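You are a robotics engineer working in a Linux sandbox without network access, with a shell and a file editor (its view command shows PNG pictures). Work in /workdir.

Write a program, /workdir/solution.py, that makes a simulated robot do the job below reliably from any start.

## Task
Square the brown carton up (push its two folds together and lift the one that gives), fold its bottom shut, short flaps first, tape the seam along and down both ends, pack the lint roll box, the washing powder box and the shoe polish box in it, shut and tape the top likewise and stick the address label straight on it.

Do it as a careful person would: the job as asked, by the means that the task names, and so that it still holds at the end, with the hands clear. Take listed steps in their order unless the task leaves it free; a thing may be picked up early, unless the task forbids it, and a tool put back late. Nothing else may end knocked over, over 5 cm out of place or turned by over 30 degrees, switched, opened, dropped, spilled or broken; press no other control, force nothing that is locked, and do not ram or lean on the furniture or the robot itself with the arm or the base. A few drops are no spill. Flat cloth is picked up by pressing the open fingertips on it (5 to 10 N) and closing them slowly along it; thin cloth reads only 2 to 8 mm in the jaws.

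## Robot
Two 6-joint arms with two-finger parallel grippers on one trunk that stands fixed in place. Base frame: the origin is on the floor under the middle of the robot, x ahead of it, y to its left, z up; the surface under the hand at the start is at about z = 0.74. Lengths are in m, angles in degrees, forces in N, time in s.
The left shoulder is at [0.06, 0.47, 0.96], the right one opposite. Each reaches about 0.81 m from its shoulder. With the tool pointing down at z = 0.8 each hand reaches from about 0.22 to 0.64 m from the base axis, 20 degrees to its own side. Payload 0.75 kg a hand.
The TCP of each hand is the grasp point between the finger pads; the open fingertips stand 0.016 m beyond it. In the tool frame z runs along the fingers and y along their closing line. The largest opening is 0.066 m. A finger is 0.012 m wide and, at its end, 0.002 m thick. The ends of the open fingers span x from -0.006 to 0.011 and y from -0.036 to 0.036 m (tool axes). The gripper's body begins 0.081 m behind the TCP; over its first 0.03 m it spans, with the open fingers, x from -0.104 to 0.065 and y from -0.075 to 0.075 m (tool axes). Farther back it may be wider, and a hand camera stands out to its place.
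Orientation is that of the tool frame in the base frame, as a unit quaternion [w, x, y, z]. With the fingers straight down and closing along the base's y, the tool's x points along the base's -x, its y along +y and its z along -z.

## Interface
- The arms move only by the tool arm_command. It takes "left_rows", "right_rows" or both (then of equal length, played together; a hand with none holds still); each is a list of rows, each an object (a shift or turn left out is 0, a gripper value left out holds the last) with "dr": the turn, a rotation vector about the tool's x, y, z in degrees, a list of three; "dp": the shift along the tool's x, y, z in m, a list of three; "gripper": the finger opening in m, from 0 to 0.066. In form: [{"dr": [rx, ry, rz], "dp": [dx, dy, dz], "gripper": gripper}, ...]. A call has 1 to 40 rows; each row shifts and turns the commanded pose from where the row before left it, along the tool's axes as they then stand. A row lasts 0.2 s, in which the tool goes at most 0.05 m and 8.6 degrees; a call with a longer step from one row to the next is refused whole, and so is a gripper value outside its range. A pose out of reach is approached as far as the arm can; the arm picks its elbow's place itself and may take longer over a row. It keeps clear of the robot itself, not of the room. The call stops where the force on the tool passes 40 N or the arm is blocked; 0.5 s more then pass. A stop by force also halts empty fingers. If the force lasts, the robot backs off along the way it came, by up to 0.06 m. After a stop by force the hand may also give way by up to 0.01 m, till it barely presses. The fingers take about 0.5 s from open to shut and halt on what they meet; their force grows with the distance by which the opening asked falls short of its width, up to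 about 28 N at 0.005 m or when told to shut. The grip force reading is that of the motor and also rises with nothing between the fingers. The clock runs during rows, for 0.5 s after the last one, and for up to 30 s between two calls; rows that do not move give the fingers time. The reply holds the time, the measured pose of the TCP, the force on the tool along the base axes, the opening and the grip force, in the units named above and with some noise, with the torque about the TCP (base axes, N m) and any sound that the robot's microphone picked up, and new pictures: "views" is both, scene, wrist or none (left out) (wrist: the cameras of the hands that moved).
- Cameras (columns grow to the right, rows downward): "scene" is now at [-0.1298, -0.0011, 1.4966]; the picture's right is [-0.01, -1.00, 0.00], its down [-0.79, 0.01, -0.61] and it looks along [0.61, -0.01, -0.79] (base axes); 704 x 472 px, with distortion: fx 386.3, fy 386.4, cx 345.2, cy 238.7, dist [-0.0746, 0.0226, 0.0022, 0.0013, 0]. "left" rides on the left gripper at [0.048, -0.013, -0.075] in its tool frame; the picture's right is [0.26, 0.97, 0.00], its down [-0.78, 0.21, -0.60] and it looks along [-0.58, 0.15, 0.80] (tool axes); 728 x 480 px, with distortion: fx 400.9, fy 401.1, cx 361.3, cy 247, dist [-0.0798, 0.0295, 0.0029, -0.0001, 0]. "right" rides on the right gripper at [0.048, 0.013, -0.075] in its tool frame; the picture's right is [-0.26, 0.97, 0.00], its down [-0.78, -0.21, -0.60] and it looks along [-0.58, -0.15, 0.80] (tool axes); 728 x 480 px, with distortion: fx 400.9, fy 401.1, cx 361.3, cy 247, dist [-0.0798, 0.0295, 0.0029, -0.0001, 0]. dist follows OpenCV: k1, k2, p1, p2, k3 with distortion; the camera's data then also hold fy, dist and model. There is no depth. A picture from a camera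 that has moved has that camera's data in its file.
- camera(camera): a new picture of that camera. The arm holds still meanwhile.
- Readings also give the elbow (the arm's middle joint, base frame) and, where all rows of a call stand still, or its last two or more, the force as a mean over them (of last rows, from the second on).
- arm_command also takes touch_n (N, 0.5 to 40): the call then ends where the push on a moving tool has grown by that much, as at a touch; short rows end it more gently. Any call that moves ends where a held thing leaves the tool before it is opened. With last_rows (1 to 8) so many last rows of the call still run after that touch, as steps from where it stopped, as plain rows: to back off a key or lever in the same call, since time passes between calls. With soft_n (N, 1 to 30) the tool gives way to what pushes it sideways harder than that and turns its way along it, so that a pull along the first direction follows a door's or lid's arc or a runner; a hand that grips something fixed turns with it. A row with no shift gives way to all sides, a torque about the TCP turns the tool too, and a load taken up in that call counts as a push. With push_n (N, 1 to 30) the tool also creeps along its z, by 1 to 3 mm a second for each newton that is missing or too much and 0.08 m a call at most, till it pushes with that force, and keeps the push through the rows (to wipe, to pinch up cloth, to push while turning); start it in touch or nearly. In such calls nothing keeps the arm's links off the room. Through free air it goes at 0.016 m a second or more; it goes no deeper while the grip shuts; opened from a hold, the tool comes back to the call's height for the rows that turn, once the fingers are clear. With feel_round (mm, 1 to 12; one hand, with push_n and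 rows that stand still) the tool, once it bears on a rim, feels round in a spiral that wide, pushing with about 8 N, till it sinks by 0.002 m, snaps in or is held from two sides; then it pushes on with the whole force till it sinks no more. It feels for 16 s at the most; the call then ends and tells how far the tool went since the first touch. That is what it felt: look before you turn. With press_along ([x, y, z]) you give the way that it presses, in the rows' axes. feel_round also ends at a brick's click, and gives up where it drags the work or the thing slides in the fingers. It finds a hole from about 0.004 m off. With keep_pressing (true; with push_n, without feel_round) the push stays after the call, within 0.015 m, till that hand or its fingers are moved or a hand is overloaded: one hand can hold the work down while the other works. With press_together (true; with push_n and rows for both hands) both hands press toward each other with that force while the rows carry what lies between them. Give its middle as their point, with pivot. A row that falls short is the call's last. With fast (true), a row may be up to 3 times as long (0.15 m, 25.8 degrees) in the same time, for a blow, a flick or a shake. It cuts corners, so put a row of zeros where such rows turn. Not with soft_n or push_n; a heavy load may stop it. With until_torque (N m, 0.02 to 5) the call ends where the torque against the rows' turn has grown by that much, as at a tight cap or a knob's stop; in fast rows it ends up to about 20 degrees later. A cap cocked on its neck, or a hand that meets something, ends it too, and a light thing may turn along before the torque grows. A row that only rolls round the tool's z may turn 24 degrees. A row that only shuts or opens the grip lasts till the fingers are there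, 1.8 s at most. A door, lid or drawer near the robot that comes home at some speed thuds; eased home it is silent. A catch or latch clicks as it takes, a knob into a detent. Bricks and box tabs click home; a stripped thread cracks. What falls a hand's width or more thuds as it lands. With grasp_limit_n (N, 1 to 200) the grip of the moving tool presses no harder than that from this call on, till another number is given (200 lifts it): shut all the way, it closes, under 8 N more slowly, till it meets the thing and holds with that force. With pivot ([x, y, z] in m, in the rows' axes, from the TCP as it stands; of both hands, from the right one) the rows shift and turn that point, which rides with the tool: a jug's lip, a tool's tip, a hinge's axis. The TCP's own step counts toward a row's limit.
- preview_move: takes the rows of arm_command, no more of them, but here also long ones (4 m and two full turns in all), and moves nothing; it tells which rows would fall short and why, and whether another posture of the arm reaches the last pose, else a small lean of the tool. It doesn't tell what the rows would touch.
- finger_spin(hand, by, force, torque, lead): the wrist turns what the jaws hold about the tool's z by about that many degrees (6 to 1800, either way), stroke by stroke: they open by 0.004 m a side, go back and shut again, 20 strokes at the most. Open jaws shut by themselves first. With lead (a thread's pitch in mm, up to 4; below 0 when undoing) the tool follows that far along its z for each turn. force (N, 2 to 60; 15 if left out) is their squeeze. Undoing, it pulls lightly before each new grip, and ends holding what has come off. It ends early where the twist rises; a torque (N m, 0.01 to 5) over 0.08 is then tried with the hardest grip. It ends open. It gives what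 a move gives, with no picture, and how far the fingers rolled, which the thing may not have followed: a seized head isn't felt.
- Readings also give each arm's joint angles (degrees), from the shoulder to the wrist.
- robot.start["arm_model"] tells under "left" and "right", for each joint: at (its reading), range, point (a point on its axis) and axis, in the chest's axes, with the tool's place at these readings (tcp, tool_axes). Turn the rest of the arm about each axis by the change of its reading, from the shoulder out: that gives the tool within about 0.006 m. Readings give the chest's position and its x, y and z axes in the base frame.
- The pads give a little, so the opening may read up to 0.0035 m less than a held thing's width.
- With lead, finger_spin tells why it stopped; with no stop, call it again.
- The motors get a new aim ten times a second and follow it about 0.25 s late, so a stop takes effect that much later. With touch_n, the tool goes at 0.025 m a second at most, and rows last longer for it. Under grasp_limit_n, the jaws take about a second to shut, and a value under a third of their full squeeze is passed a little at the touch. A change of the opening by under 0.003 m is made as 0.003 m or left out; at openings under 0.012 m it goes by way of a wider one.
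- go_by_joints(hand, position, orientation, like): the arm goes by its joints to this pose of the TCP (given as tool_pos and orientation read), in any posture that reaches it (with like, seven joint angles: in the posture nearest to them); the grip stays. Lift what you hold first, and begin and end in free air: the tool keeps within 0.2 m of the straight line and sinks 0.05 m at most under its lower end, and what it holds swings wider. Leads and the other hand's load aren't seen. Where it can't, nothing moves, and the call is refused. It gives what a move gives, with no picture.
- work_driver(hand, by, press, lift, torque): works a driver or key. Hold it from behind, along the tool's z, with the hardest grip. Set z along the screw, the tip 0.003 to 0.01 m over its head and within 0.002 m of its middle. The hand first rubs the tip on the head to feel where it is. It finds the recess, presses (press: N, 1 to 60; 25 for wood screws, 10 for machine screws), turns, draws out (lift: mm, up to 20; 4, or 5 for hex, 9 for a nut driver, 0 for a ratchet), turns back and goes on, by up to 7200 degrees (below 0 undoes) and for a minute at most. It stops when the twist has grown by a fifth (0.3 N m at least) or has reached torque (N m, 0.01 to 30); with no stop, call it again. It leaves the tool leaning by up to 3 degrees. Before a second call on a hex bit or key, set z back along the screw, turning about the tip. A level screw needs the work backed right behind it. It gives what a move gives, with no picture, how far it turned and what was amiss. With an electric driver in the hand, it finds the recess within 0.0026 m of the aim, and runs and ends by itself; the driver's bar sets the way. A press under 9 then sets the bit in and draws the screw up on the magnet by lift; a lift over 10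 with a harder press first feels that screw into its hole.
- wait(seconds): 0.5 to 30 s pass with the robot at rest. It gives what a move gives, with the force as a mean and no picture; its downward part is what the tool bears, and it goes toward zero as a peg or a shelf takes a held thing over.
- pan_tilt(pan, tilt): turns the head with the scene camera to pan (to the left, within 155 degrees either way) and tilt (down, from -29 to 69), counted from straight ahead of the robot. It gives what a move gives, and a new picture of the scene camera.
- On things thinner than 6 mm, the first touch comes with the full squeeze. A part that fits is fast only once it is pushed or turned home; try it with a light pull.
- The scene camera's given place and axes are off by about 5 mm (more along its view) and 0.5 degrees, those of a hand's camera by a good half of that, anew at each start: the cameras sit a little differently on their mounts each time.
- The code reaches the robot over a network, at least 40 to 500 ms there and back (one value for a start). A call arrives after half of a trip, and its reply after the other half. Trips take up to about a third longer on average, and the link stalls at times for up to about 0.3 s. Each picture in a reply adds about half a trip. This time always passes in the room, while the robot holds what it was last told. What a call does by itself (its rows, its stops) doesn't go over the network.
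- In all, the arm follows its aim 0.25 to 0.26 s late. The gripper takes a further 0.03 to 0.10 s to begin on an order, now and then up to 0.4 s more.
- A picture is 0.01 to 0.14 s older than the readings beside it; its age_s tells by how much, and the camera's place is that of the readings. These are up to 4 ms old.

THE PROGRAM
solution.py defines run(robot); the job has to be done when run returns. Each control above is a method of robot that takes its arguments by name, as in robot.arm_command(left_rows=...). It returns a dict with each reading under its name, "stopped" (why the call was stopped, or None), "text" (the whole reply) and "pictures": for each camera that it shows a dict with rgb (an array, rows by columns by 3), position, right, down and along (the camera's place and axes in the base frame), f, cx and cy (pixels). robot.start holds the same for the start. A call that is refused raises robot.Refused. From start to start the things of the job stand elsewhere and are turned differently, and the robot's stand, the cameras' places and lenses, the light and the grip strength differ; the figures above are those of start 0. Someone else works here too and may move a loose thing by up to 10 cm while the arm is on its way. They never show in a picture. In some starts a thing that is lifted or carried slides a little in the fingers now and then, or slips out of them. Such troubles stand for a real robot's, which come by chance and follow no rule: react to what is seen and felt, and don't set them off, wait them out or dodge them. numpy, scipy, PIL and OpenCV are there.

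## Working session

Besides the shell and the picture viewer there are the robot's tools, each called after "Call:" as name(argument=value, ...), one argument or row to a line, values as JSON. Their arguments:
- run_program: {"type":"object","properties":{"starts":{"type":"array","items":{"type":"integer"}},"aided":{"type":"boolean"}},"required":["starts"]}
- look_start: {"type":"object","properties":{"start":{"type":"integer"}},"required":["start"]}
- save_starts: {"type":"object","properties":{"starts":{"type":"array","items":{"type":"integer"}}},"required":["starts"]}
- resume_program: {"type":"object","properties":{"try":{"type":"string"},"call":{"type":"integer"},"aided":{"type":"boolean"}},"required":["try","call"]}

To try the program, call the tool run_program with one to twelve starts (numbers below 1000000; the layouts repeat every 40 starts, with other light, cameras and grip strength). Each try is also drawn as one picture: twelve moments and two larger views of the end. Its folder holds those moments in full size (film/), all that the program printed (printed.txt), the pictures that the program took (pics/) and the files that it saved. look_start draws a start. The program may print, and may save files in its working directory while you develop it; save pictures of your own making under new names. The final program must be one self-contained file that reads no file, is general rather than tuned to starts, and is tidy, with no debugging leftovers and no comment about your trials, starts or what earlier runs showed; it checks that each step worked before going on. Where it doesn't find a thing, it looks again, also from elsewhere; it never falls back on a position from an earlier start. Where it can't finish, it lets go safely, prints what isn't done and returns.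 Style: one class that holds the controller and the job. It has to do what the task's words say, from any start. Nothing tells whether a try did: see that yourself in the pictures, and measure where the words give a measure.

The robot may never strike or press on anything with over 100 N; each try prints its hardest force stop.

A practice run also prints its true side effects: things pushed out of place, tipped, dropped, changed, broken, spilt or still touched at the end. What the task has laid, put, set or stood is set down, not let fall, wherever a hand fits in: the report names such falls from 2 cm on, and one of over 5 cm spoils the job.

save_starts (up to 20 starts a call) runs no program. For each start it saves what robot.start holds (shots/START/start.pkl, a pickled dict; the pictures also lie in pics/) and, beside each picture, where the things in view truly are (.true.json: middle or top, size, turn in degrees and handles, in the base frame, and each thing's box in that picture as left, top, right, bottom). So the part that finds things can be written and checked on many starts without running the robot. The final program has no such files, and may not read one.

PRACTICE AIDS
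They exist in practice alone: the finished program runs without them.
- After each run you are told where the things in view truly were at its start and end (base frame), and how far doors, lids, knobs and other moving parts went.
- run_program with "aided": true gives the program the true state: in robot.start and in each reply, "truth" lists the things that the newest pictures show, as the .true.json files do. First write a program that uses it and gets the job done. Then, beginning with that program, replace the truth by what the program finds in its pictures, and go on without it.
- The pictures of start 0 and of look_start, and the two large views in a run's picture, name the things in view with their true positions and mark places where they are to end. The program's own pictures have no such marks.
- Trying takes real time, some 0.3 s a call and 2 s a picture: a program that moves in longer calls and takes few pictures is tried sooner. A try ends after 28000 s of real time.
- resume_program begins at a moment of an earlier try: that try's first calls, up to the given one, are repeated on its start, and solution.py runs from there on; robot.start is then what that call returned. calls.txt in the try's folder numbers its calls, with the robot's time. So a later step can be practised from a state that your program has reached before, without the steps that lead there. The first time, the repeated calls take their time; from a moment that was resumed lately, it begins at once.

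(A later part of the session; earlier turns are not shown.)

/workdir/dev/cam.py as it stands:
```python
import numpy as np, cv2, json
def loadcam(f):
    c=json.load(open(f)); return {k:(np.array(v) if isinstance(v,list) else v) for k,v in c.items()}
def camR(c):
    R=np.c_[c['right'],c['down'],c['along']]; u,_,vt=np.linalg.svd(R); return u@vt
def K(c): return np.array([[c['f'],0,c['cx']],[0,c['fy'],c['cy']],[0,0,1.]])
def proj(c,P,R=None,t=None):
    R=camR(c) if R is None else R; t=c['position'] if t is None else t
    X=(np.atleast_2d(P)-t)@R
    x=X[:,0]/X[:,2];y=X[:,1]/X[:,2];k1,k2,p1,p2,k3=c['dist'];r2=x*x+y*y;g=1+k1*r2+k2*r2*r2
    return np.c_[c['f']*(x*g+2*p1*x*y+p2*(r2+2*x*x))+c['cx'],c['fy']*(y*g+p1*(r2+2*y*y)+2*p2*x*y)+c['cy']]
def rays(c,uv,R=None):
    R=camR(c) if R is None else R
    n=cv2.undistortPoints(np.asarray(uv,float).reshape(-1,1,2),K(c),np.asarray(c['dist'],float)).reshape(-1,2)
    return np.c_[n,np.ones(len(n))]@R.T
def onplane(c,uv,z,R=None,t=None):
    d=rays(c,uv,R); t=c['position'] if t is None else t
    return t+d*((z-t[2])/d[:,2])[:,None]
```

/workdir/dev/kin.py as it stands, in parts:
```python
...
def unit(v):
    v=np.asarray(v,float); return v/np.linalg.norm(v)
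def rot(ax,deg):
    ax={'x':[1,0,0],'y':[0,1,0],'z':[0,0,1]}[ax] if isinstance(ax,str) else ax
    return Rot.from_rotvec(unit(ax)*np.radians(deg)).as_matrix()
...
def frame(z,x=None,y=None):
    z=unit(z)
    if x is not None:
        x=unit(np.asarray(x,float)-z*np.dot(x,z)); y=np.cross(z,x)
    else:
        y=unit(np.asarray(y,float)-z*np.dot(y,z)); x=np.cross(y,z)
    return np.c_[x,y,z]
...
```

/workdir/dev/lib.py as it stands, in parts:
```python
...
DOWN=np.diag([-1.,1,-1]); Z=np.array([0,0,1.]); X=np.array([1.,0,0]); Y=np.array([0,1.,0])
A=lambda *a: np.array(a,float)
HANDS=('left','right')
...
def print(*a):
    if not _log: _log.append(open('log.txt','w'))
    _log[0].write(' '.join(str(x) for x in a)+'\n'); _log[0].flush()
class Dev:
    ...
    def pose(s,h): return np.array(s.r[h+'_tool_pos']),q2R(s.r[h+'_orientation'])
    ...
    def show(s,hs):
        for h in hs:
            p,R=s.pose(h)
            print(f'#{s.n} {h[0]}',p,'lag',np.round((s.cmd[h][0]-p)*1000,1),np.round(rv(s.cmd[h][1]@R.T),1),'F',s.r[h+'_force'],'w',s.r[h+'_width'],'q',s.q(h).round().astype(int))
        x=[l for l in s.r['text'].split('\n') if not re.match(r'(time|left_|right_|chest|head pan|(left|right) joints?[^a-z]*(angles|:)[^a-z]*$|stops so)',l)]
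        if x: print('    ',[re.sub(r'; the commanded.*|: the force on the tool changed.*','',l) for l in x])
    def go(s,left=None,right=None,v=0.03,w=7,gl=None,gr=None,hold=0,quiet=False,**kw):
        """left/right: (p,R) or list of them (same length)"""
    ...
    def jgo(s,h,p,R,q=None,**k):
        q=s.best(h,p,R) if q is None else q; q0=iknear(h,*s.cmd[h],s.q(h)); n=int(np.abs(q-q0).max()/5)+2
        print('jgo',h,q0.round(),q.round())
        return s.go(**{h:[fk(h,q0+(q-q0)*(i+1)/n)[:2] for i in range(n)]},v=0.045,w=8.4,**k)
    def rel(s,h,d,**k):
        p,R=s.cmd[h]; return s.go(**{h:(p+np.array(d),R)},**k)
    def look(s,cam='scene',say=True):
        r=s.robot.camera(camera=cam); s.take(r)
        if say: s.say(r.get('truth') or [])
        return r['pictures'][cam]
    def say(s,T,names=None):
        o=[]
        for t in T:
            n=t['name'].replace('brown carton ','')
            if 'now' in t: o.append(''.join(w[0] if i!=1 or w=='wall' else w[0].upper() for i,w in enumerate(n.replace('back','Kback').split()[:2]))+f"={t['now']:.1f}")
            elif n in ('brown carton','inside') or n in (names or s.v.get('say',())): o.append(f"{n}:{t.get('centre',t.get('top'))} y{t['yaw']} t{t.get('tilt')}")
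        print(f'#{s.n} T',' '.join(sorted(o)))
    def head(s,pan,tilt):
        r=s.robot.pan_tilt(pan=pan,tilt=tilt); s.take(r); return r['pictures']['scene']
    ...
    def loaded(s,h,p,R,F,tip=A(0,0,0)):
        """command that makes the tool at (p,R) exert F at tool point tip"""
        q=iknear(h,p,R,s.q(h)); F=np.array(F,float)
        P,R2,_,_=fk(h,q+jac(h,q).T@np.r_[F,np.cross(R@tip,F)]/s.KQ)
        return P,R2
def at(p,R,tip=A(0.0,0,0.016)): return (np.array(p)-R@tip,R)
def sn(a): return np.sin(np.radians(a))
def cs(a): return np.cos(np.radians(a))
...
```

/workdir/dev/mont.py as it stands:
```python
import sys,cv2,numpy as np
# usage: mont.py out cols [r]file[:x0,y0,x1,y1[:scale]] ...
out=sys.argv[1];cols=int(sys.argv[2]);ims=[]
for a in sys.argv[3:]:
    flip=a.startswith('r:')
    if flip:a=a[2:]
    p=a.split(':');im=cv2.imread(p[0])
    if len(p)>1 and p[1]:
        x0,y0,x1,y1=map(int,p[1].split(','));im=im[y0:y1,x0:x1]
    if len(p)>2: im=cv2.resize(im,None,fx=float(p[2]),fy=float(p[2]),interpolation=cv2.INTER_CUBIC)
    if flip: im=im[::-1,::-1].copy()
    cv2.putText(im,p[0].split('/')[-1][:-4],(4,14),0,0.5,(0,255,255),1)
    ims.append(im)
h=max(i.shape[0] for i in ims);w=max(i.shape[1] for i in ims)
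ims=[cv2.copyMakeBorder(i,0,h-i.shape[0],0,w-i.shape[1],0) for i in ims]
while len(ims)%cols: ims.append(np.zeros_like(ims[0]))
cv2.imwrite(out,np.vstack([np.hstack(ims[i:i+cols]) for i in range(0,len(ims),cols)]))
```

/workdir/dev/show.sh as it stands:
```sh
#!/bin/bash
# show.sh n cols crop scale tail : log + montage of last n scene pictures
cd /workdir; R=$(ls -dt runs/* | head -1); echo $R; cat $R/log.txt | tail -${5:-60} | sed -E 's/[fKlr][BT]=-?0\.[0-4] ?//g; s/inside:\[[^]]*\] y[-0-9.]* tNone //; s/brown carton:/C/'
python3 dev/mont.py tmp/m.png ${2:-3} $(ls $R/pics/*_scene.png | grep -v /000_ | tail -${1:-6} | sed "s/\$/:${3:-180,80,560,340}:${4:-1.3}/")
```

View /workdir/tmp/m.png

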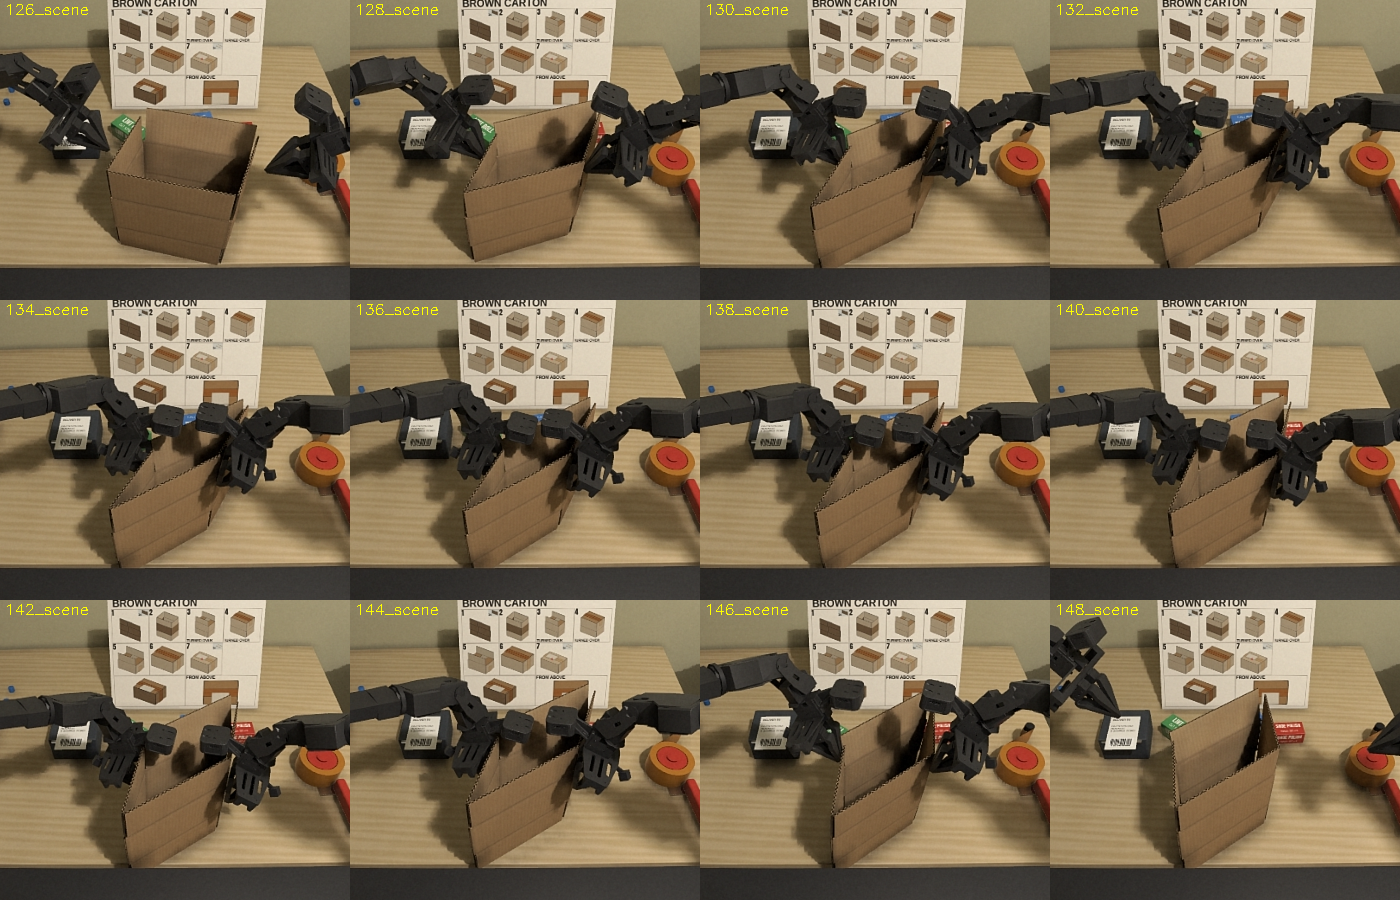

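```bash
cd /workdir; python3 - <<'E'
s=open('dev/lib.py').read()
s=s.replace("(left|right) joints?[^a-z]*(angles|:)[^a-z]*$","(left|right) joints allow")
open('dev/lib.py','w').write(s)
E
cat > solution.py <<'E'
import sys; sys.path.insert(0,'/workdir/dev')
from lib import *
def run(robot):
    d=Dev(robot,('035_start0',97))
    f={h:d.truth[h+' bottom flap'] for h in HANDS}
    H={h:np.array(f[h]['pivot']) for h in HANDS}
    n=unit(H['left']-H['right']); u={'left':-n,'right':n}
    def P(h,s,z,e):
        return at(H[h]+u[h]*s+Z*z,frame(u[h]*cs(e)-Z*sn(e),x=-u[h]),A(0.0025,0,0.016))
    for s in np.arange(-0.012,0.022,0.004):
        d.go(**{h:P(h,s,0.052,45) for h in HANDS},v=0.004,quiet=True,views='both'); d.say(d.r['truth'])
        print('   ',[(d.truth[h+' bottom flap']['pivot'],(d.pose(h)[0]+d.pose(h)[1]@A(0.0025,0,0.016)).round(3),d.r[h+'_force']) for h in HANDS])
E
```

```text
(no output)
```

Call:
resume_program(
  try="035_start0",
  call=97,
  aided=true,
)

```text
start 0: the program ran to its end; ended at 133 s after 9 calls; force stops 0; side effects: post carton left bottom is still touched; post carton front bottom is still touched; post carton right bottom is still touched; picture: runs/036_start0/film.png
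truly, at the start (base frame, m): brown carton middle [0.405, 0.005, 0.742], turned -90.0 degrees; lint roll box middle [0.595, 0.079, 0.763], turned 138.0 degrees; brown carton inside top [0.36, 0.005, 0.818], turned -90.0 degrees; washing powder box middle [0.629, -0.098, 0.76], turned 10.0 degrees; shoe polish box middle [0.6, -0.205, 0.758], turned -177.0 degrees; address label middle [0.55, 0.22, 0.815], turned -90.0 degrees; brown carton back bottom flap middle [0.316, -0.145, 0.751], turned to 0.0 degrees (shut 90.0, open 0.0); brown carton back wall middle [0.405, -0.145, 0.751], turned to 178.0 degrees (shut 90.0, open 0.0); brown carton left bottom flap middle [0.32, 0.04, 0.748], turned to 0.0 degrees (shut 90.0, open 0.0); brown carton front bottom flap middle [0.316, 0.005, 0.742], turned to 0.0 degrees (shut 90.0, open 0.0); brown carton back top flap middle [0.494, -0.145, 0.751], turned to 0.0 degrees (shut 90.0, open 0.0); brown carton left wall middle [0.405, 0.04, 0.748], turned to 2.0 degrees (shut 90.0, open 0.0); brown carton left top flap middle [0.49, 0.04, 0.748], turned to 0.0 degrees (shut 90.0, open 0.0); brown carton front top flap middle [0.494, 0.005, 0.742], turned to 0.0 degrees (shut 90.0, open 0.0); label feeder middle [0.576, 0.22, 0.777], turned -90.0 degrees; red tape gun middle [0.444, -0.403, 0.769], turned 5.0 degrees
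truly, at the end (base frame, m): brown carton middle [0.273, -0.029, 0.866], turned -76.0 degrees; lint roll box middle [0.595, 0.079, 0.763], turned 138.0 degrees; brown carton inside top [0.348, -0.01, 0.911], turned -76.0 degrees; shoe polish box middle [0.6, -0.205, 0.758], turned -177.0 degrees; address label middle [0.55, 0.22, 0.815], turned -90.0 degrees; brown carton left bottom flap middle [0.32, 0.056, 0.951], turned to 3.9 degrees (shut 90.0, open 0.0); brown carton right bottom flap middle [0.374, -0.156, 0.951], turned to 3.6 degrees (shut 90.0, open 0.0); brown carton left wall middle [0.321, 0.058, 0.866], turned to 59.0 degrees (shut 90.0, open 0.0); brown carton front bottom flap middle [0.273, -0.029, 0.955], turned to 0.0 degrees (shut 90.0, open 0.0); brown carton right wall middle [0.373, -0.159, 0.866], turned to 59.0 degrees (shut 90.0, open 0.0); brown carton back bottom flap middle [0.43, -0.069, 0.954], turned to -15.6 degrees (shut 90.0, open 0.0); brown carton back wall middle [0.42, -0.072, 0.866], turned to 121.0 degrees (shut 90.0, open 0.0); brown carton left top flap middle [0.321, 0.058, 0.782], turned to 0.5 degrees (shut 90.0, open 0.0); brown carton right top flap middle [0.373, -0.159, 0.782], turned to 0.0 degrees (shut 90.0, open 0.0); brown carton front top flap middle [0.274, -0.028, 0.778], turned to 0.9 degrees (shut 90.0, open 0.0); label feeder middle [0.576, 0.22, 0.777], turned -90.0 degrees
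truly, parts that move: brown carton back bottom flap turns from 90 (shut) to 0 (open) degrees: 0 at the start, -15.6 to 0 on the way, -15.6 at the end; brown carton back wall turns from 90 (shut) to 0 (open) degrees: 178 at the start, 98.3 to 178 on the way, 121 at the end; brown carton left bottom flap turns from 90 (shut) to 0 (open) degrees: 0 at the start, 0 to 5.9 on the way, 3.9 at the end; brown carton front bottom flap turns from 90 (shut) to 0 (open) degrees: 0 at the start, 0 to 0.3 on the way, 0 at the end; brown carton back top flap turns from 90 (shut) to 0 (open) degrees: 0 at the start, 0 to 0.4 on the way, 0.4 at the end; brown carton left wall turns from 90 (shut) to 0 (open) degrees: 2 at the start, 2 to 81.7 on the way, 59 at the end; brown carton left top flap turns from 90 (shut) to 0 (open) degrees: 0 at the start, 0 to 0.5 on the way, 0.5 at the end; brown carton front top flap turns from 90 (shut) to 0 (open) degrees: 0 at the start, 0 to 1 on the way, 0.9 at the end
```

```bash
cd /workdir; dev/show.sh 9 3 240,130,500,330 1.8 80 | cut -c1-200
```

```text
runs/036_start0
#98 T KB=-15.6 Kw=98.3 C[0.252, -0.012, 0.866] y-104.0 t90 fT=1.0 lT=0.5 lw=81.7 rw=81.7
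    [([0.351, 0.068, 0.913], array([0.347, 0.083, 0.959]), [-4.1, 4.0, -0.7]), ([0.296, -0.149, 0.913], array([ 0.289, -0.162,  0.963]), [-2.4, -2.4, -0.3])]
#99 T KB=-15.6 Kw=98.3 C[0.252, -0.012, 0.866] y-104.0 t90 fT=1.0 lT=0.5 lw=81.7 rw=81.7
    [([0.351, 0.068, 0.913], array([0.347, 0.079, 0.959]), [-3.3, 2.6, 0.5]), ([0.296, -0.149, 0.913], array([ 0.29 , -0.159,  0.963]), [-2.7, -3.1, -0.1])]
#100 T KB=-15.6 Kw=98.3 C[0.252, -0.012, 0.866] y-104.0 t90 fT=1.0 lT=0.5 lw=81.7 rw=81.7
    [([0.351, 0.068, 0.913], array([0.347, 0.075, 0.959]), [-3.8, 4.0, 0.5]), ([0.296, -0.149, 0.913], array([ 0.291, -0.156,  0.963]), [-2.6, -2.6, -1.6])]
#101 T KB=-15.6 Kw=98.3 C[0.252, -0.012, 0.866] y-104.0 t90 fT=1.0 lB=1.7 lT=0.5 lw=81.7 rB=2.6 rw=81.7
    [([0.35, 0.068, 0.913], array([0.348, 0.073, 0.959]), [-4.3, 5.0, -0.6]), ([0.296, -0.149, 0.913], array([ 0.293, -0.152,  0.962]), [-2.6, -4.1, -1.1])]
#102 T KB=-15.6 Kw=98.4 C[0.253, -0.017, 0.866] y-100.0 t90 fT=1.0 lB=3.3 lT=0.5 lw=81.6 rB=4.5 rw=81.6
    [([0.345, 0.069, 0.913], array([0.348, 0.071, 0.959]), [-3.8, 4.6, 0.4]), ([0.306, -0.151, 0.913], array([ 0.294, -0.149,  0.962]), [-3.6, -5.4, -0.4])]
#103 T KB=-15.6 Kw=98.4 C[0.253, -0.017, 0.866] y-100.0 t90 fT=1.0 lB=5.6 lT=0.5 lw=81.6 rB=7.7 rw=81.6
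    [([0.345, 0.069, 0.913], array([0.35 , 0.068, 0.959]), [-3.0, 5.6, 0.3]), ([0.306, -0.151, 0.913], array([ 0.296, -0.146,  0.962]), [-3.6, -4.8, 0.5])]
#104 T KB=-15.6 Kw=110.8 C[0.265, -0.022, 0.866] y-88.0 t90 fT=1.0 lB=5.9 lT=0.5 lw=69.2 rB=6.7 rw=69.2
    [([0.334, 0.066, 0.913], array([0.346, 0.062, 0.96 ]), [-3.6, 5.7, -0.7]), ([0.341, -0.157, 0.913], array([ 0.296, -0.141,  0.963]), [-3.5, -3.1, 0.3])]
#105 T KB=-15.6 Kw=117.3 C[0.275, -0.027, 0.866] y-79.0 t90 fT=1.0 lB=4.7 lT=0.5 lw=62.7 rB=5.1 rw=62.7
    [([0.33, 0.062, 0.913], array([0.345, 0.058, 0.96 ]), [-4.2, 4.7, -0.2]), ([0.369, -0.158, 0.913], array([ 0.297, -0.137,  0.962]), [-3.5, -4.1, -0.8])]
#106 T KB=-15.6 Kw=120.9 C[0.273, -0.029, 0.866] y-76.0 t90 fT=0.9 lB=3.9 lT=0.5 lw=59.1 rB=3.6 rw=59.1
    [([0.321, 0.059, 0.913], array([0.344, 0.053, 0.959]), [-3.7, 4.6, 0.3]), ([0.373, -0.159, 0.913], array([ 0.298, -0.134,  0.963]), [-2.6, -4.6, -0.2])]
```

View /workdir/tmp/m.png

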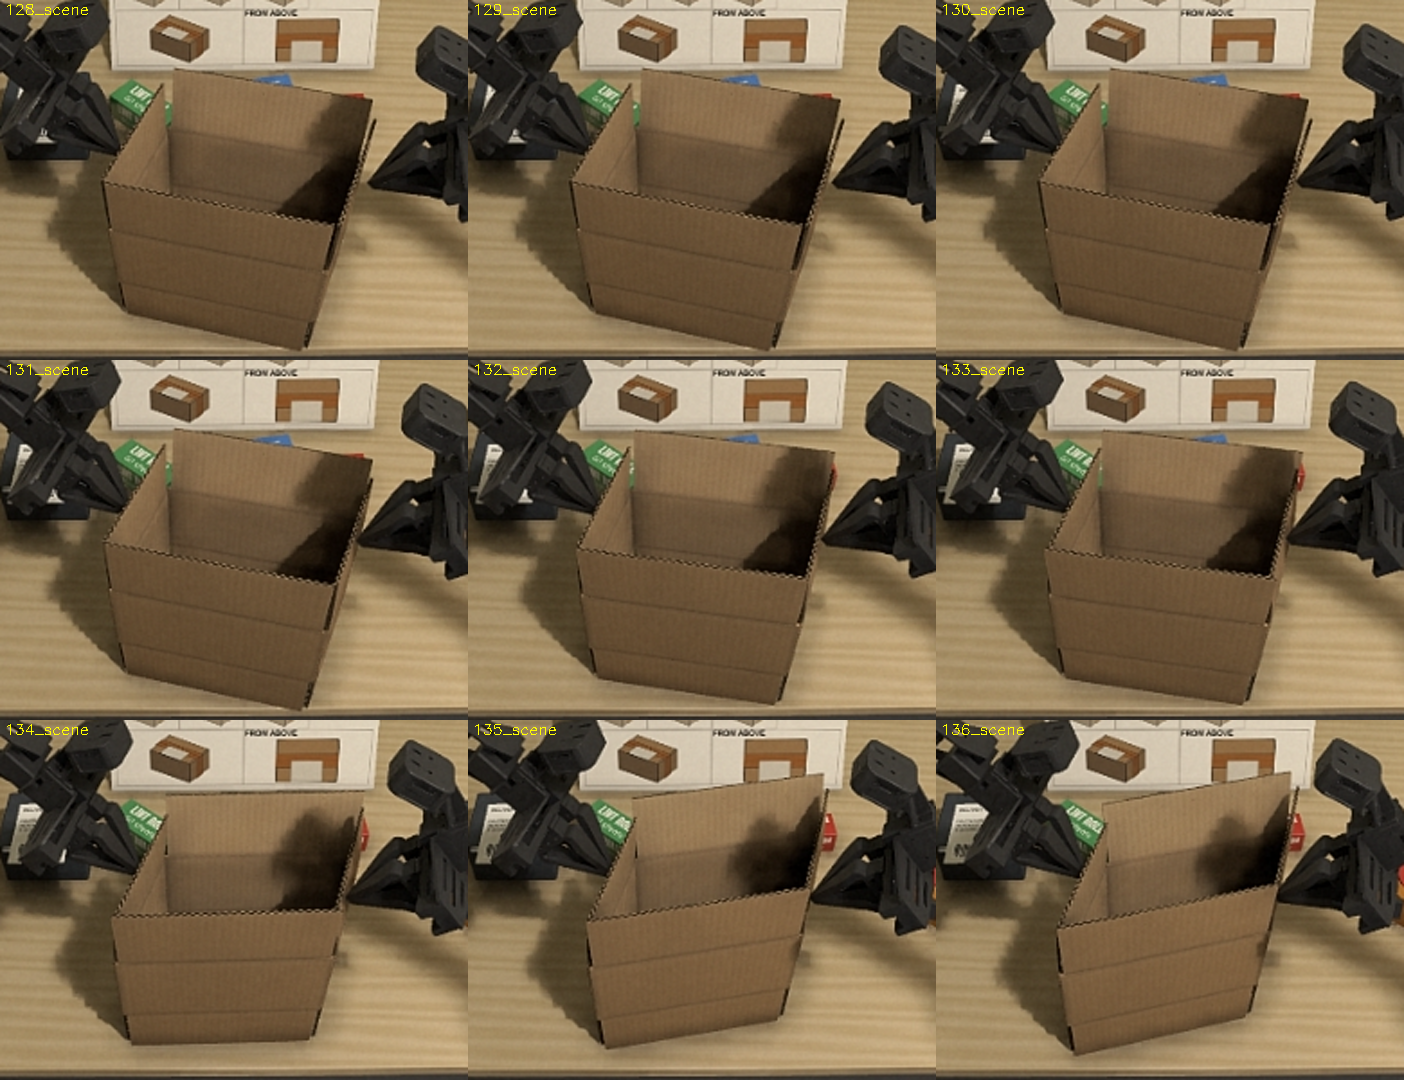

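```bash
cd /workdir; cat > solution.py <<'E'
import sys; sys.path.insert(0,'/workdir/dev')
from lib import *
def run(robot):
    d=Dev(robot)
    d.go(left=(A(0.35,0.45,1.05),DOWN),quiet=True); d.head(0,52)
    h='right'; tip=A(0.0025,0,0.016)
    for name,R,g,off,F in (('vert closed wall',frame(-Z,x=-Y),0,A(0,-0.07,0),8),('vert closed flap',frame(-Z,x=-Y),0,A(-0.08,-0.07,0),8),('45 cam down wall',frame(A(0,1,-1),x=-Y),0,A(0,-0.07,0),8),('45 cam down flap',frame(A(0,1,-1),x=-Y),0,A(-0.08,-0.07,0),8),('vert open wall',frame(-Z,x=-Y),0.066,A(0,-0.08,0),8),('side 30',frame(A(0,.5,-.87),x=-X),0.0,A(0,-0.08,0),8)):
        d.look(say=False); c=np.array(d.truth['brown carton']['centre'])+off; c[2]=0.775
        d.jgo(h,*at(c+Z*0.03,R,tip),gr=g,quiet=True); d.go(right=at(c,R,tip),quiet=True); d.go(right=d.loaded(h,*at(c-Z*0.023,R,tip),-Z*F,tip),v=0.004,hold=2,quiet=True)
        p,R1=d.cmd[h]
        for dy in (-0.03,0):
            c0=np.array(d.truth['brown carton']['centre']); p0=d.pose(h)[0]
            d.go(right=(p+Y*dy,R1),v=0.004,hold=2,quiet=True); d.look(say=False)
            print(name,'hand',d.pose(h)[0]-p0,'carton',d.truth['brown carton']['centre']-c0,d.truth['brown carton']['yaw'],d.r['right_force'])
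        d.rel(h,Z*0.06,quiet=True)
E
```

```text
(no output)
```

Call:
run_program(
  starts=[0],
  aided=true,
)

```text
start 0: the program ran to its end; ended at 92 s after 56 calls; force stops 0; side effects: none; picture: runs/037_start0/film.png
truly, at the start (base frame, m): brown carton middle [0.405, 0.005, 0.742], turned -90.0 degrees; lint roll box middle [0.595, 0.079, 0.763], turned 138.0 degrees; brown carton inside top [0.36, 0.005, 0.818], turned -90.0 degrees; washing powder box middle [0.629, -0.098, 0.76], turned 10.0 degrees; shoe polish box middle [0.6, -0.205, 0.758], turned -177.0 degrees; address label middle [0.55, 0.22, 0.815], turned -90.0 degrees; brown carton back bottom flap middle [0.316, -0.145, 0.751], turned to 0.0 degrees (shut 90.0, open 0.0); brown carton back wall middle [0.405, -0.145, 0.751], turned to 178.0 degrees (shut 90.0, open 0.0); brown carton left bottom flap middle [0.32, 0.04, 0.748], turned to 0.0 degrees (shut 90.0, open 0.0); brown carton front bottom flap middle [0.316, 0.005, 0.742], turned to 0.0 degrees (shut 90.0, open 0.0); brown carton back top flap middle [0.494, -0.145, 0.751], turned to 0.0 degrees (shut 90.0, open 0.0); brown carton left wall middle [0.405, 0.04, 0.748], turned to 2.0 degrees (shut 90.0, open 0.0); brown carton left top flap middle [0.49, 0.04, 0.748], turned to 0.0 degrees (shut 90.0, open 0.0); brown carton front top flap middle [0.494, 0.005, 0.742], turned to 0.0 degrees (shut 90.0, open 0.0); label feeder middle [0.576, 0.22, 0.777], turned -90.0 degrees; red tape gun middle [0.444, -0.403, 0.769], turned 5.0 degrees
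truly, at the end (base frame, m): brown carton middle [0.421, -0.002, 0.742], turned -91.0 degrees; lint roll box middle [0.602, 0.08, 0.763], turned 140.0 degrees; brown carton inside top [0.377, -0.001, 0.818], turned -91.0 degrees; washing powder box middle [0.629, -0.098, 0.76], turned 10.0 degrees; shoe polish box middle [0.6, -0.205, 0.758], turned -177.0 degrees; address label middle [0.55, 0.22, 0.815], turned -90.0 degrees; brown carton back wall middle [0.418, -0.152, 0.751], turned to 178.0 degrees (shut 90.0, open 0.0); brown carton back bottom flap middle [0.33, -0.15, 0.751], turned to 0.5 degrees (shut 90.0, open 0.0); brown carton back top flap middle [0.507, -0.153, 0.751], turned to 0.0 degrees (shut 90.0, open 0.0); brown carton left wall middle [0.422, 0.033, 0.748], turned to 2.0 degrees (shut 90.0, open 0.0); brown carton front bottom flap middle [0.332, 0.0, 0.742], turned to 0.0 degrees (shut 90.0, open 0.0); brown carton front top flap middle [0.51, -0.004, 0.742], turned to 0.0 degrees (shut 90.0, open 0.0); brown carton left bottom flap middle [0.337, 0.035, 0.748], turned to 0.0 degrees (shut 90.0, open 0.0); brown carton left top flap middle [0.507, 0.032, 0.748], turned to 0.0 degrees (shut 90.0, open 0.0); red tape gun middle [0.444, -0.403, 0.769], turned 5.0 degrees; twin castor middle [0.555, 0.482, 0.784], turned -90.0 degrees
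truly, parts that move: brown carton back bottom flap turns from 90 (shut) to 0 (open) degrees: 0 at the start, 0 to 0.5 on the way, 0.5 at the end; brown carton back wall turns from 90 (shut) to 0 (open) degrees: 178 at the start, 178 to 178 on the way, 178 at the end; brown carton left bottom flap turns from 90 (shut) to 0 (open) degrees: 0 at the start, 0 to 0 on the way, 0 at the end; brown carton front bottom flap turns from 90 (shut) to 0 (open) degrees: 0 at the start, 0 to 0 on the way, 0 at the end; brown carton back top flap turns from 90 (shut) to 0 (open) degrees: 0 at the start, 0 to 0 on the way, 0 at the end; brown carton left wall turns from 90 (shut) to 0 (open) degrees: 2 at the start, 2 to 2 on the way, 2 at the end; brown carton left top flap turns from 90 (shut) to 0 (open) degrees: 0 at the start, 0 to 0 on the way, 0 at the end; brown carton front top flap turns from 90 (shut) to 0 (open) degrees: 0 at the start, 0 to 0 on the way, 0 at the end
```

```bash
cd /workdir; cat $(ls -dt runs/* | head -1)/log.txt | cut -c1-200
```

```text
jgo right [52. 13. 74. -0. 94. 51.] [ 50.  45.  66.   0.  69. -40.]
vert closed wall hand [-0.0048 -0.016   0.0005] carton [-0.005 -0.015  0.   ] -89.0 [3.9, 9.2, 8.7]
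vert closed wall hand [ 0.009   0.012  -0.0004] carton [0.01  0.011 0.   ] -90.0 [-6.0, -8.2, 9.5]
jgo right [ 50.  45.  67.   0.  69. -40.] [ 56.  36.  84.   0.  60. -34.]
vert closed flap hand [-0.0037 -0.0192  0.0004] carton [-0.005 -0.017  0.   ] -89.0 [2.4, 8.4, 6.6]
vert closed flap hand [ 0.0073  0.0159 -0.0006] carton [0.009 0.013 0.   ] -91.0 [-4.2, -7.5, 8.4]
jgo right [ 56.  36.  84.   0.  61. -34.] [  35.   35.  101.   70.   38. -111.]
45 cam down wall hand [ 0.0031 -0.0256  0.    ] carton [0. 0. 0.] -91.0 [3.2, 2.8, 6.5]
45 cam down wall hand [-0.0048  0.0253 -0.0002] carton [0. 0. 0.] -91.0 [-3.1, -2.7, 5.8]
jgo right [  35.   34.  102.   69.   38. -110.] [ 42.  27. 117. -94. -32.  57.]
45 cam down flap hand [ 0.     -0.0215  0.0005] carton [-0.001 -0.002  0.   ] -90.0 [3.1, 4.2, 9.3]
45 cam down flap hand [ 0.0055  0.0158 -0.0004] carton [0.007 0.015 0.   ] -91.0 [-3.4, -7.6, 13.0]
jgo right [ 42.  26. 117. -97. -31.  59.] [ 48.  46.  65.   0.  69. -42.]
vert open wall hand [-0.0056 -0.0145  0.0001] carton [-0.004 -0.013  0.   ] -90.0 [4.7, 9.1, 8.3]
vert open wall hand [ 0.0091  0.0102 -0.0004] carton [0.008 0.008 0.   ] -91.0 [-6.4, -9.5, 10.7]
jgo right [ 48.  46.  65.   0.  70. -42.] [38. 35. 91. 37. 40. 12.]
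side 30 hand [-0.0054 -0.0198 -0.0004] carton [-0.005 -0.019  0.   ] -91.0 [3.6, 6.4, 5.3]
side 30 hand [0.0087 0.0133 0.0003] carton [0.008 0.012 0.   ] -91.0 [-4.2, -5.5, 6.4]
```

```bash
cd /workdir; cat > solution.py <<'E'
import sys; sys.path.insert(0,'/workdir/dev')
from lib import *
def run(robot):
    d=Dev(robot)
    d.go(left=(A(0.35,0.45,1.05),DOWN),quiet=True); d.head(0,52)
    h='right'; tip=A(0.0025,0,0.016)
    B=frame(-Z,x=-Y)
    for ty,tx,g in ((10,0,0),(20,0,0),(30,0,0),(38,0,0),(50,0,0),(-10,0,0),(-20,0,0),(-30,0,0),(-38,0,0),(0,45,0),(0,-45,0),(20,30,0),(35,30,0),(20,0,.066),(30,0,.066),(45,0,.066),(-30,0,.066)):
        R=rot('x',ty)@B if tx==0 else rot('z',-90*np.sign(tx))@rot('x',ty)@rot('y',tx)@B
        F=8
        d.look(say=False); c=np.array(d.truth['brown carton']['centre'])+A(0,-0.09,0); c[2]=0.775
        d.jgo(h,*at(c+Z*0.03,R,tip),gr=g,quiet=True); d.go(right=at(c,R,tip),quiet=True); d.go(right=d.loaded(h,*at(c-Z*0.023,R,tip),-Z*F,tip),v=0.004,hold=2,quiet=True)
        p,R1=d.cmd[h]; o=[]
        for dy in (-0.03,0.005):
            c0=np.array(d.truth['brown carton']['centre']); p0=d.pose(h)[0]
            d.go(right=(p+Y*dy,R1),v=0.004,hold=2,quiet=True,views='wrist')
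            if 'brown carton' not in [t['name'] for t in d.r['truth']]: d.look(say=False)
            o+=['hand %.0f carton %.0f'%((d.pose(h)[0]-p0)[1]*1e3,(d.truth['brown carton']['centre']-c0)[1]*1e3),d.r['right_force']]
        print('T',ty,tx,g,R[:,2].round(2),R[:,0].round(2),*o)
        d.rel(h,Z*0.06,quiet=True)
E
```

```text
(no output)
```

Call:
run_program(
  starts=[0],
  aided=true,
)

```text
start 0: the program crashed; ended at 101 s after 52 calls; force stops 0; side effects: none; picture: runs/038_start0/film.png
truly, at the start (base frame, m): brown carton middle [0.405, 0.005, 0.742], turned -90.0 degrees; lint roll box middle [0.595, 0.079, 0.763], turned 138.0 degrees; brown carton inside top [0.36, 0.005, 0.818], turned -90.0 degrees; washing powder box middle [0.629, -0.098, 0.76], turned 10.0 degrees; shoe polish box middle [0.6, -0.205, 0.758], turned -177.0 degrees; address label middle [0.55, 0.22, 0.815], turned -90.0 degrees; brown carton back bottom flap middle [0.316, -0.145, 0.751], turned to 0.0 degrees (shut 90.0, open 0.0); brown carton back wall middle [0.405, -0.145, 0.751], turned to 178.0 degrees (shut 90.0, open 0.0); brown carton left bottom flap middle [0.32, 0.04, 0.748], turned to 0.0 degrees (shut 90.0, open 0.0); brown carton front bottom flap middle [0.316, 0.005, 0.742], turned to 0.0 degrees (shut 90.0, open 0.0); brown carton back top flap middle [0.494, -0.145, 0.751], turned to 0.0 degrees (shut 90.0, open 0.0); brown carton left wall middle [0.405, 0.04, 0.748], turned to 2.0 degrees (shut 90.0, open 0.0); brown carton left top flap middle [0.49, 0.04, 0.748], turned to 0.0 degrees (shut 90.0, open 0.0); brown carton front top flap middle [0.494, 0.005, 0.742], turned to 0.0 degrees (shut 90.0, open 0.0); label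 feeder middle [0.576, 0.22, 0.777], turned -90.0 degrees; red tape gun middle [0.444, -0.403, 0.769], turned 5.0 degrees
truly, at the end (base frame, m): brown carton middle [0.425, -0.003, 0.742], turned -89.0 degrees; lint roll box middle [0.603, 0.081, 0.763], turned 140.0 degrees; brown carton inside top [0.381, -0.004, 0.818], turned -89.0 degrees; washing powder box middle [0.629, -0.098, 0.76], turned 10.0 degrees; address label middle [0.55, 0.22, 0.815], turned -90.0 degrees; brown carton back wall middle [0.427, -0.153, 0.751], turned to 178.0 degrees (shut 90.0, open 0.0); brown carton back bottom flap middle [0.338, -0.154, 0.751], turned to 0.0 degrees (shut 90.0, open 0.0); brown carton back top flap middle [0.516, -0.152, 0.751], turned to 0.0 degrees (shut 90.0, open 0.0); brown carton front bottom flap middle [0.337, -0.004, 0.742], turned to 0.0 degrees (shut 90.0, open 0.0); brown carton left wall middle [0.425, 0.032, 0.748], turned to 2.0 degrees (shut 90.0, open 0.0); brown carton front top flap middle [0.514, -0.002, 0.742], turned to 0.0 degrees (shut 90.0, open 0.0); brown carton left bottom flap middle [0.34, 0.031, 0.748], turned to 0.0 degrees (shut 90.0, open 0.0); brown carton left top flap middle [0.51, 0.033, 0.748], turned to 0.0 degrees (shut 90.0, open 0.0); red tape gun middle [0.444, -0.403, 0.769], turned 5.0 degrees; twin castor middle [0.555, 0.482, 0.784], turned -90.0 degrees; twin castor middle [0.555, 0.558, 0.784], turned -90.0 degrees
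truly, parts that move: brown carton back bottom flap turns from 90 (shut) to 0 (open) degrees: 0 at the start, 0 to 0 on the way, 0 at the end; brown carton back wall turns from 90 (shut) to 0 (open) degrees: 178 at the start, 178 to 178 on the way, 178 at the end; brown carton left bottom flap turns from 90 (shut) to 0 (open) degrees: 0 at the start, 0 to 0 on the way, 0 at the end; brown carton front bottom flap turns from 90 (shut) to 0 (open) degrees: 0 at the start, 0 to 0 on the way, 0 at the end; brown carton back top flap turns from 90 (shut) to 0 (open) degrees: 0 at the start, 0 to 0 on the way, 0 at the end; brown carton left wall turns from 90 (shut) to 0 (open) degrees: 2 at the start, 2 to 2 on the way, 2 at the end; brown carton left top flap turns from 90 (shut) to 0 (open) degrees: 0 at the start, 0 to 0 on the way, 0 at the end; brown carton front top flap turns from 90 (shut) to 0 (open) degrees: 0 at the start, 0 to 0 on the way, 0 at the end
Traceback (most recent call last):
  File "solution.py", line 12, in run
    d.jgo(h,*at(c+Z*0.03,R,tip),gr=g,quiet=True); d.go(right=at(c,R,tip),quiet=True); d.go(right=d.loaded(h,*at(c-Z*0.023,R,tip),-Z*F,tip),v=0.004,hold=2,quiet=True)
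    ~~~~~^^^^^^^^^^^^^^^^^^^^^^^^^^^^^^^^^^^^^^^
  File "/workdir/dev/lib.py", line 101, in jgo
    q=s.best(h,p,R) if q is None else q; q0=iknear(h,*s.cmd[h],s.q(h)); n=int(np.abs(q-q0).max()/5)+2
      ~~~~~~^^^^^^^
  File "/workdir/dev/lib.py", line 99, in best
    return max(ik(h,p,R),key=lambda q:-abs(q[3])-abs(q[5])*.5-1000*(margin(q)<0))
ValueError: max() iterable argument is empty
```

```bash
cd /workdir; grep -v ^jgo $(ls -dt runs/* | head -1)/log.txt | cut -c1-200
```

```text
T 10 0 0 [ 0.    0.17 -0.98] [ 0.   -0.98 -0.17] hand -16 carton -15 [4.6, 8.1, 7.8] hand 14 carton 14 [-4.9, -8.1, 9.4]
T 20 0 0 [ 0.    0.34 -0.94] [ 0.   -0.94 -0.34] hand -18 carton -16 [3.2, 7.8, 7.9] hand 16 carton 15 [-4.6, -8.3, 11.6]
T 30 0 0 [ 0.    0.5  -0.87] [ 0.   -0.87 -0.5 ] hand -18 carton -17 [2.8, 7.7, 7.3] hand 16 carton 15 [-3.5, -6.3, 8.5]
T 38 0 0 [ 0.    0.62 -0.79] [ 0.   -0.79 -0.62] hand -18 carton -17 [2.4, 6.4, 5.8] hand 16 carton 14 [-4.2, -6.1, 7.9]
T 50 0 0 [ 0.    0.77 -0.64] [ 0.   -0.64 -0.77] hand -28 carton 0 [2.0, 1.0, 12.0] hand 31 carton 0 [-2.1, -1.6, 14.1]
T -10 0 0 [ 0.   -0.17 -0.98] [ 0.   -0.98  0.17] hand -17 carton -16 [4.8, 8.9, 8.8] hand 16 carton 15 [-7.1, -9.6, 9.2]
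T -20 0 0 [ 0.   -0.34 -0.94] [ 0.   -0.94  0.34] hand -15 carton -13 [6.2, 11.3, 10.3] hand 15 carton 14 [-7.5, -9.8, 10.0]
```

```bash
cd /workdir; cat > solution.py <<'E'
import sys; sys.path.insert(0,'/workdir/dev')
from lib import *
def run(robot):
    d=Dev(robot,('035_start0',97))
    f={h:d.truth[h+' bottom flap'] for h in HANDS}
    H={h:np.array(f[h]['pivot']) for h in HANDS}
    n=unit(H['left']-H['right']); u={'left':-n,'right':n}
    def P(h,s,z,e):
        return at(H[h]+u[h]*s+Z*z,frame(u[h]*cs(e)-Z*sn(e),x=-u[h]),A(0.0025,0,0.016))
    d.go(**{h:P(h,-0.03,0.058,20) for h in HANDS},w=3)
    for a in (0,10,20,30,45,60,80,95,110,125,140,150):
        r=0.055
        d.go(**{h:P(h,r*sn(a),r*cs(a),np.interp(a,(0,20,90,140),(20,25,62,75))) for h in HANDS},v=0.005,quiet=True,views='scene'); d.say(d.r['truth']); print('    ',d.r['left_force'],d.r['right_force'])
    d.go(**{h:P(h,0.04,0.0,70) for h in HANDS},v=0.008); d.look()
    d.go(**{h:P(h,0.03,0.05,60) for h in HANDS},v=0.008); d.look()
    d.go(**{h:P(h,-0.1,0.13,45) for h in HANDS}); d.look()
E
```

```text
(no output)
```

Call:
resume_program(
  try="035_start0",
  call=97,
  aided=true,
)

```text
start 0: the program ran to its end; ended at 148 s after 19 calls; force stops 0; side effects: none; picture: runs/039_start0/film.png
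truly, at the start (base frame, m): brown carton middle [0.405, 0.005, 0.742], turned -90.0 degrees; lint roll box middle [0.595, 0.079, 0.763], turned 138.0 degrees; brown carton inside top [0.36, 0.005, 0.818], turned -90.0 degrees; washing powder box middle [0.629, -0.098, 0.76], turned 10.0 degrees; shoe polish box middle [0.6, -0.205, 0.758], turned -177.0 degrees; address label middle [0.55, 0.22, 0.815], turned -90.0 degrees; brown carton back bottom flap middle [0.316, -0.145, 0.751], turned to 0.0 degrees (shut 90.0, open 0.0); brown carton back wall middle [0.405, -0.145, 0.751], turned to 178.0 degrees (shut 90.0, open 0.0); brown carton left bottom flap middle [0.32, 0.04, 0.748], turned to 0.0 degrees (shut 90.0, open 0.0); brown carton front bottom flap middle [0.316, 0.005, 0.742], turned to 0.0 degrees (shut 90.0, open 0.0); brown carton back top flap middle [0.494, -0.145, 0.751], turned to 0.0 degrees (shut 90.0, open 0.0); brown carton left wall middle [0.405, 0.04, 0.748], turned to 2.0 degrees (shut 90.0, open 0.0); brown carton left top flap middle [0.49, 0.04, 0.748], turned to 0.0 degrees (shut 90.0, open 0.0); brown carton front top flap middle [0.494, 0.005, 0.742], turned to 0.0 degrees (shut 90.0, open 0.0); label feeder middle [0.576, 0.22, 0.777], turned -90.0 degrees; red tape gun middle [0.444, -0.403, 0.769], turned 5.0 degrees
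truly, at the end (base frame, m): brown carton middle [0.264, -0.027, 0.866], turned -58.0 degrees; lint roll box middle [0.595, 0.079, 0.763], turned 138.0 degrees; brown carton inside top [0.329, 0.014, 0.911], turned -58.0 degrees; washing powder box middle [0.629, -0.098, 0.76], turned 10.0 degrees; shoe polish box middle [0.6, -0.205, 0.758], turned -177.0 degrees; address label middle [0.55, 0.22, 0.815], turned -90.0 degrees; brown carton left bottom flap middle [0.283, 0.067, 0.951], turned to 1.3 degrees (shut 90.0, open 0.0); brown carton right bottom flap middle [0.399, -0.121, 0.951], turned to 1.4 degrees (shut 90.0, open 0.0); brown carton back bottom flap middle [0.425, -0.023, 0.954], turned to -13.4 degrees (shut 90.0, open 0.0); brown carton left wall middle [0.283, 0.068, 0.866], turned to 57.0 degrees (shut 90.0, open 0.0); brown carton front bottom flap middle [0.264, -0.027, 0.955], turned to -0.5 degrees (shut 90.0, open 0.0); brown carton right wall middle [0.399, -0.122, 0.866], turned to 57.0 degrees (shut 90.0, open 0.0); brown carton back wall middle [0.417, -0.027, 0.866], turned to 123.0 degrees (shut 90.0, open 0.0); brown carton left top flap middle [0.283, 0.069, 0.782], turned to -0.6 degrees (shut 90.0, open 0.0); brown carton right top flap middle [0.399, -0.122, 0.782], turned to 0.0 degrees (shut 90.0, open 0.0); brown carton back top flap middle [0.418, -0.027, 0.778], turned to -0.5 degrees (shut 90.0, open 0.0)
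truly, parts that move: brown carton back bottom flap turns from 90 (shut) to 0 (open) degrees: 0 at the start, -26.7 to 0 on the way, -13.4 at the end; brown carton back wall turns from 90 (shut) to 0 (open) degrees: 178 at the start, 98.3 to 178 on the way, 123 at the end; brown carton left bottom flap turns from 90 (shut) to 0 (open) degrees: 0 at the start, 0 to 6.7 on the way, 1.3 at the end; brown carton front bottom flap turns from 90 (shut) to 0 (open) degrees: 0 at the start, -1.8 to 0.3 on the way, -0.5 at the end; brown carton back top flap turns from 90 (shut) to 0 (open) degrees: 0 at the start, -4.9 to 0.4 on the way, -0.5 at the end; brown carton left wall turns from 90 (shut) to 0 (open) degrees: 2 at the start, 2 to 81.7 on the way, 57 at the end; brown carton left top flap turns from 90 (shut) to 0 (open) degrees: 0 at the start, -0.6 to 0.5 on the way, -0.6 at the end; brown carton front top flap turns from 90 (shut) to 0 (open) degrees: 0 at the start, -1.7 to 1.2 on the way, 1.2 at the end
```

```bash
cd /workdir; dev/show.sh 12 4 190,60,540,360 1.0 80 | cut -c1-200
```

```text
runs/039_start0
#98 l [0.3589 0.1091 0.9765] lag [3.  1.7 2.3] [ 0.3 -0.2  0.3] F [1.2, 0.0, 1.1] w 0.0 q [  27   18  109   81   68 -123]
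#98 r [ 0.2835 -0.1897  0.9811] lag [ 1.6 -2.1 -2.3] [-0.3  0.5 -0.3] F [0.2, 1.4, 2.8] w 0.0 q [  29  -12  148  109   47 -137]
#99 T KB=-15.6 Kw=98.3 C[0.252, -0.012, 0.866] y-104.0 t90 fT=1.0 lB=2.2 lT=0.5 lw=81.7 rB=3.3 rw=81.7
     [-3.6, 4.4, 1.5] [-3.1, -3.2, 0.7]
#100 T KB=-15.6 Kw=98.7 C[0.239, -0.018, 0.866] y-97.0 t90 lB=6.7 lT=0.5 lw=81.4 rB=9.5 rw=81.3
     [-2.5, 4.9, 0.3] [-3.6, -5.1, 0.6]
#101 T KB=-15.6 Kw=121.8 C[0.255, -0.021, 0.866] y-75.0 t90 fB=-1.2 fT=1.0 lB=5.0 lT=0.5 lw=58.2 rB=6.0 rw=58.2
     [-2.3, 2.3, -0.8] [-4.0, -4.1, 0.0]
#102 T KB=-15.6 Kw=131.2 C[0.261, -0.022, 0.866] y-67.0 t90 fB=-1.2 fT=1.0 lB=4.2 lT=0.5 lw=48.8 rB=5.5 rw=48.8
     [-1.8, 3.4, -1.2] [-1.4, -4.6, -0.1]
#103 T KB=-15.6 Kw=139.9 C[0.258, -0.019, 0.866] y-61.0 t90 fB=-1.5 lB=3.0 lT=0.5 lw=40.1 rB=2.6 rw=40.1
     [-3.9, 4.6, 1.6] [-2.2, -4.7, 3.6]
#104 T KB=-15.3 Kw=144.4 C[0.252, -0.015, 0.866] y-56.0 t90 fB=-1.5 lB=1.7 lT=0.5 lw=35.6 rB=2.9 rw=35.6
     [-3.9, 4.2, 0.5] [-2.8, -4.7, 1.9]
#105 T KB=-15.0 Kw=149.9 C[0.256, -0.008, 0.866] y-57.0 t90 fB=-1.8 fT=-1.7 lB=1.5 lT=0.5 lw=30.1 rB=5.6 rw=30.1
     [-4.7, 7.2, 1.9] [-1.6, -4.4, 4.7]
#106 T KB=-11.2 KT=-1.1 Kw=152.2 C[0.259, -0.006, 0.866] y-58.0 t90 fB=-1.5 lB=2.0 lT=0.5 lw=27.8 rB=1.6 rw=27.8
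     [-5.1, 9.6, 10.9] [-2.5, -6.1, 4.3]
#107 T KB=-11.1 Kw=151.0 C[0.259, -0.012, 0.867] y-54.0 t90 fB=-1.4 fT=-0.7 lB=1.8 lT=0.5 lw=29.0 rB=1.9 rw=29.0
     [-2.0, 4.4, 1.2] [-0.8, -2.1, 0.1]
#108 T KB=-13.2 Kw=149.1 C[0.257, -0.017, 0.866] y-54.0 t90 fB=-1.4 fT=0.5 lB=1.5 lT=0.5 lw=30.9 rB=1.5 rw=30.9
     [-5.5, 8.8, 5.6] [-3.3, -5.0, -0.7]
#109 T KB=-19.1 KT=-1.8 Kw=149.2 C[0.256, -0.018, 0.866] y-54.0 t90 fB=-1.4 lB=1.5 lw=30.8 rB=1.5 rw=30.8
     [0.4, 3.8, 11.0] [-2.6, -2.4, -0.1]
#110 T KB=-26.7 KT=-4.9 Kw=149.0 C[0.252, -0.019, 0.867] y-54.0 t90 fB=-1.4 lB=1.5 lT=-0.5 lw=31.0 rB=1.5 rw=31.0
     [5.7, -2.9, 13.3] [1.8, 2.8, 0.8]
#111 l [0.3379 0.0358 0.9068] lag [ 4.  -3.5 22.1] [-1.9 -1.7 -0.1] F [-0.3, 1.2, -4.1] w 0.0 q [ 51  29  80  18  62 -60]
#111 r [ 0.3022 -0.1156  0.9173] lag [ 2.9  2.3 11.6] [ 1.3 -1.   0.1] F [-1.1, -0.5, -3.9] w 0.0 q [ 52   9 109  11  46 -30]
#112 T KB=-13.9 Kw=143.5 C[0.254, -0.021, 0.868] y-55.0 t89 fB=-1.3 fT=1.2 lB=1.4 lT=-0.6 lw=36.5 rB=1.8 rw=36.5
#113 l [0.3437 0.0432 0.9626] lag [ 1.4  1.4 15.5] [-1.1 -1.1  0.1] F [5.2, -5.2, -0.1] w 0.0 q [ 47  22  83  28  62 -68]
#113 r [ 0.3002 -0.1245  0.9717] lag [ 1.7 -1.1  6.4] [ 0.9 -0.5 -0.1] F [3.5, 4.1, -0.1] w 0.0 q [ 49  -1 113  19  43 -38]
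#114 T KB=-13.4 KT=-0.7 Kw=135.0 C[0.257, -0.028, 0.866] y-57.0 t87 fB=-0.5 fT=1.2 lB=1.3 lT=-0.6 lw=45.0 rB=1.4 rw=45.0
#115 l [0.3789 0.173  1.044 ] lag [-1.   1.2 12.1] [-0.5 -1.2  0. ] F [6.6, -2.2, 1.4] w 0.0 q [ 24   8  95  46  75 -91]
#115 r [ 0.2695 -0.2538  1.0534] lag [-0.4 -1.4  2.7] [-0.1  0.1 -0.3] F [1.7, 2.2, 1.4] w 0.0 q [ 24 -31 131  42  56 -69]
#116 T KB=-13.4 KT=-0.5 Kw=123.0 C[0.264, -0.027, 0.866] y-58.0 t90 fB=-0.5 lB=1.3 lT=-0.6 lw=57.0 rB=1.4 rw=57.0
```

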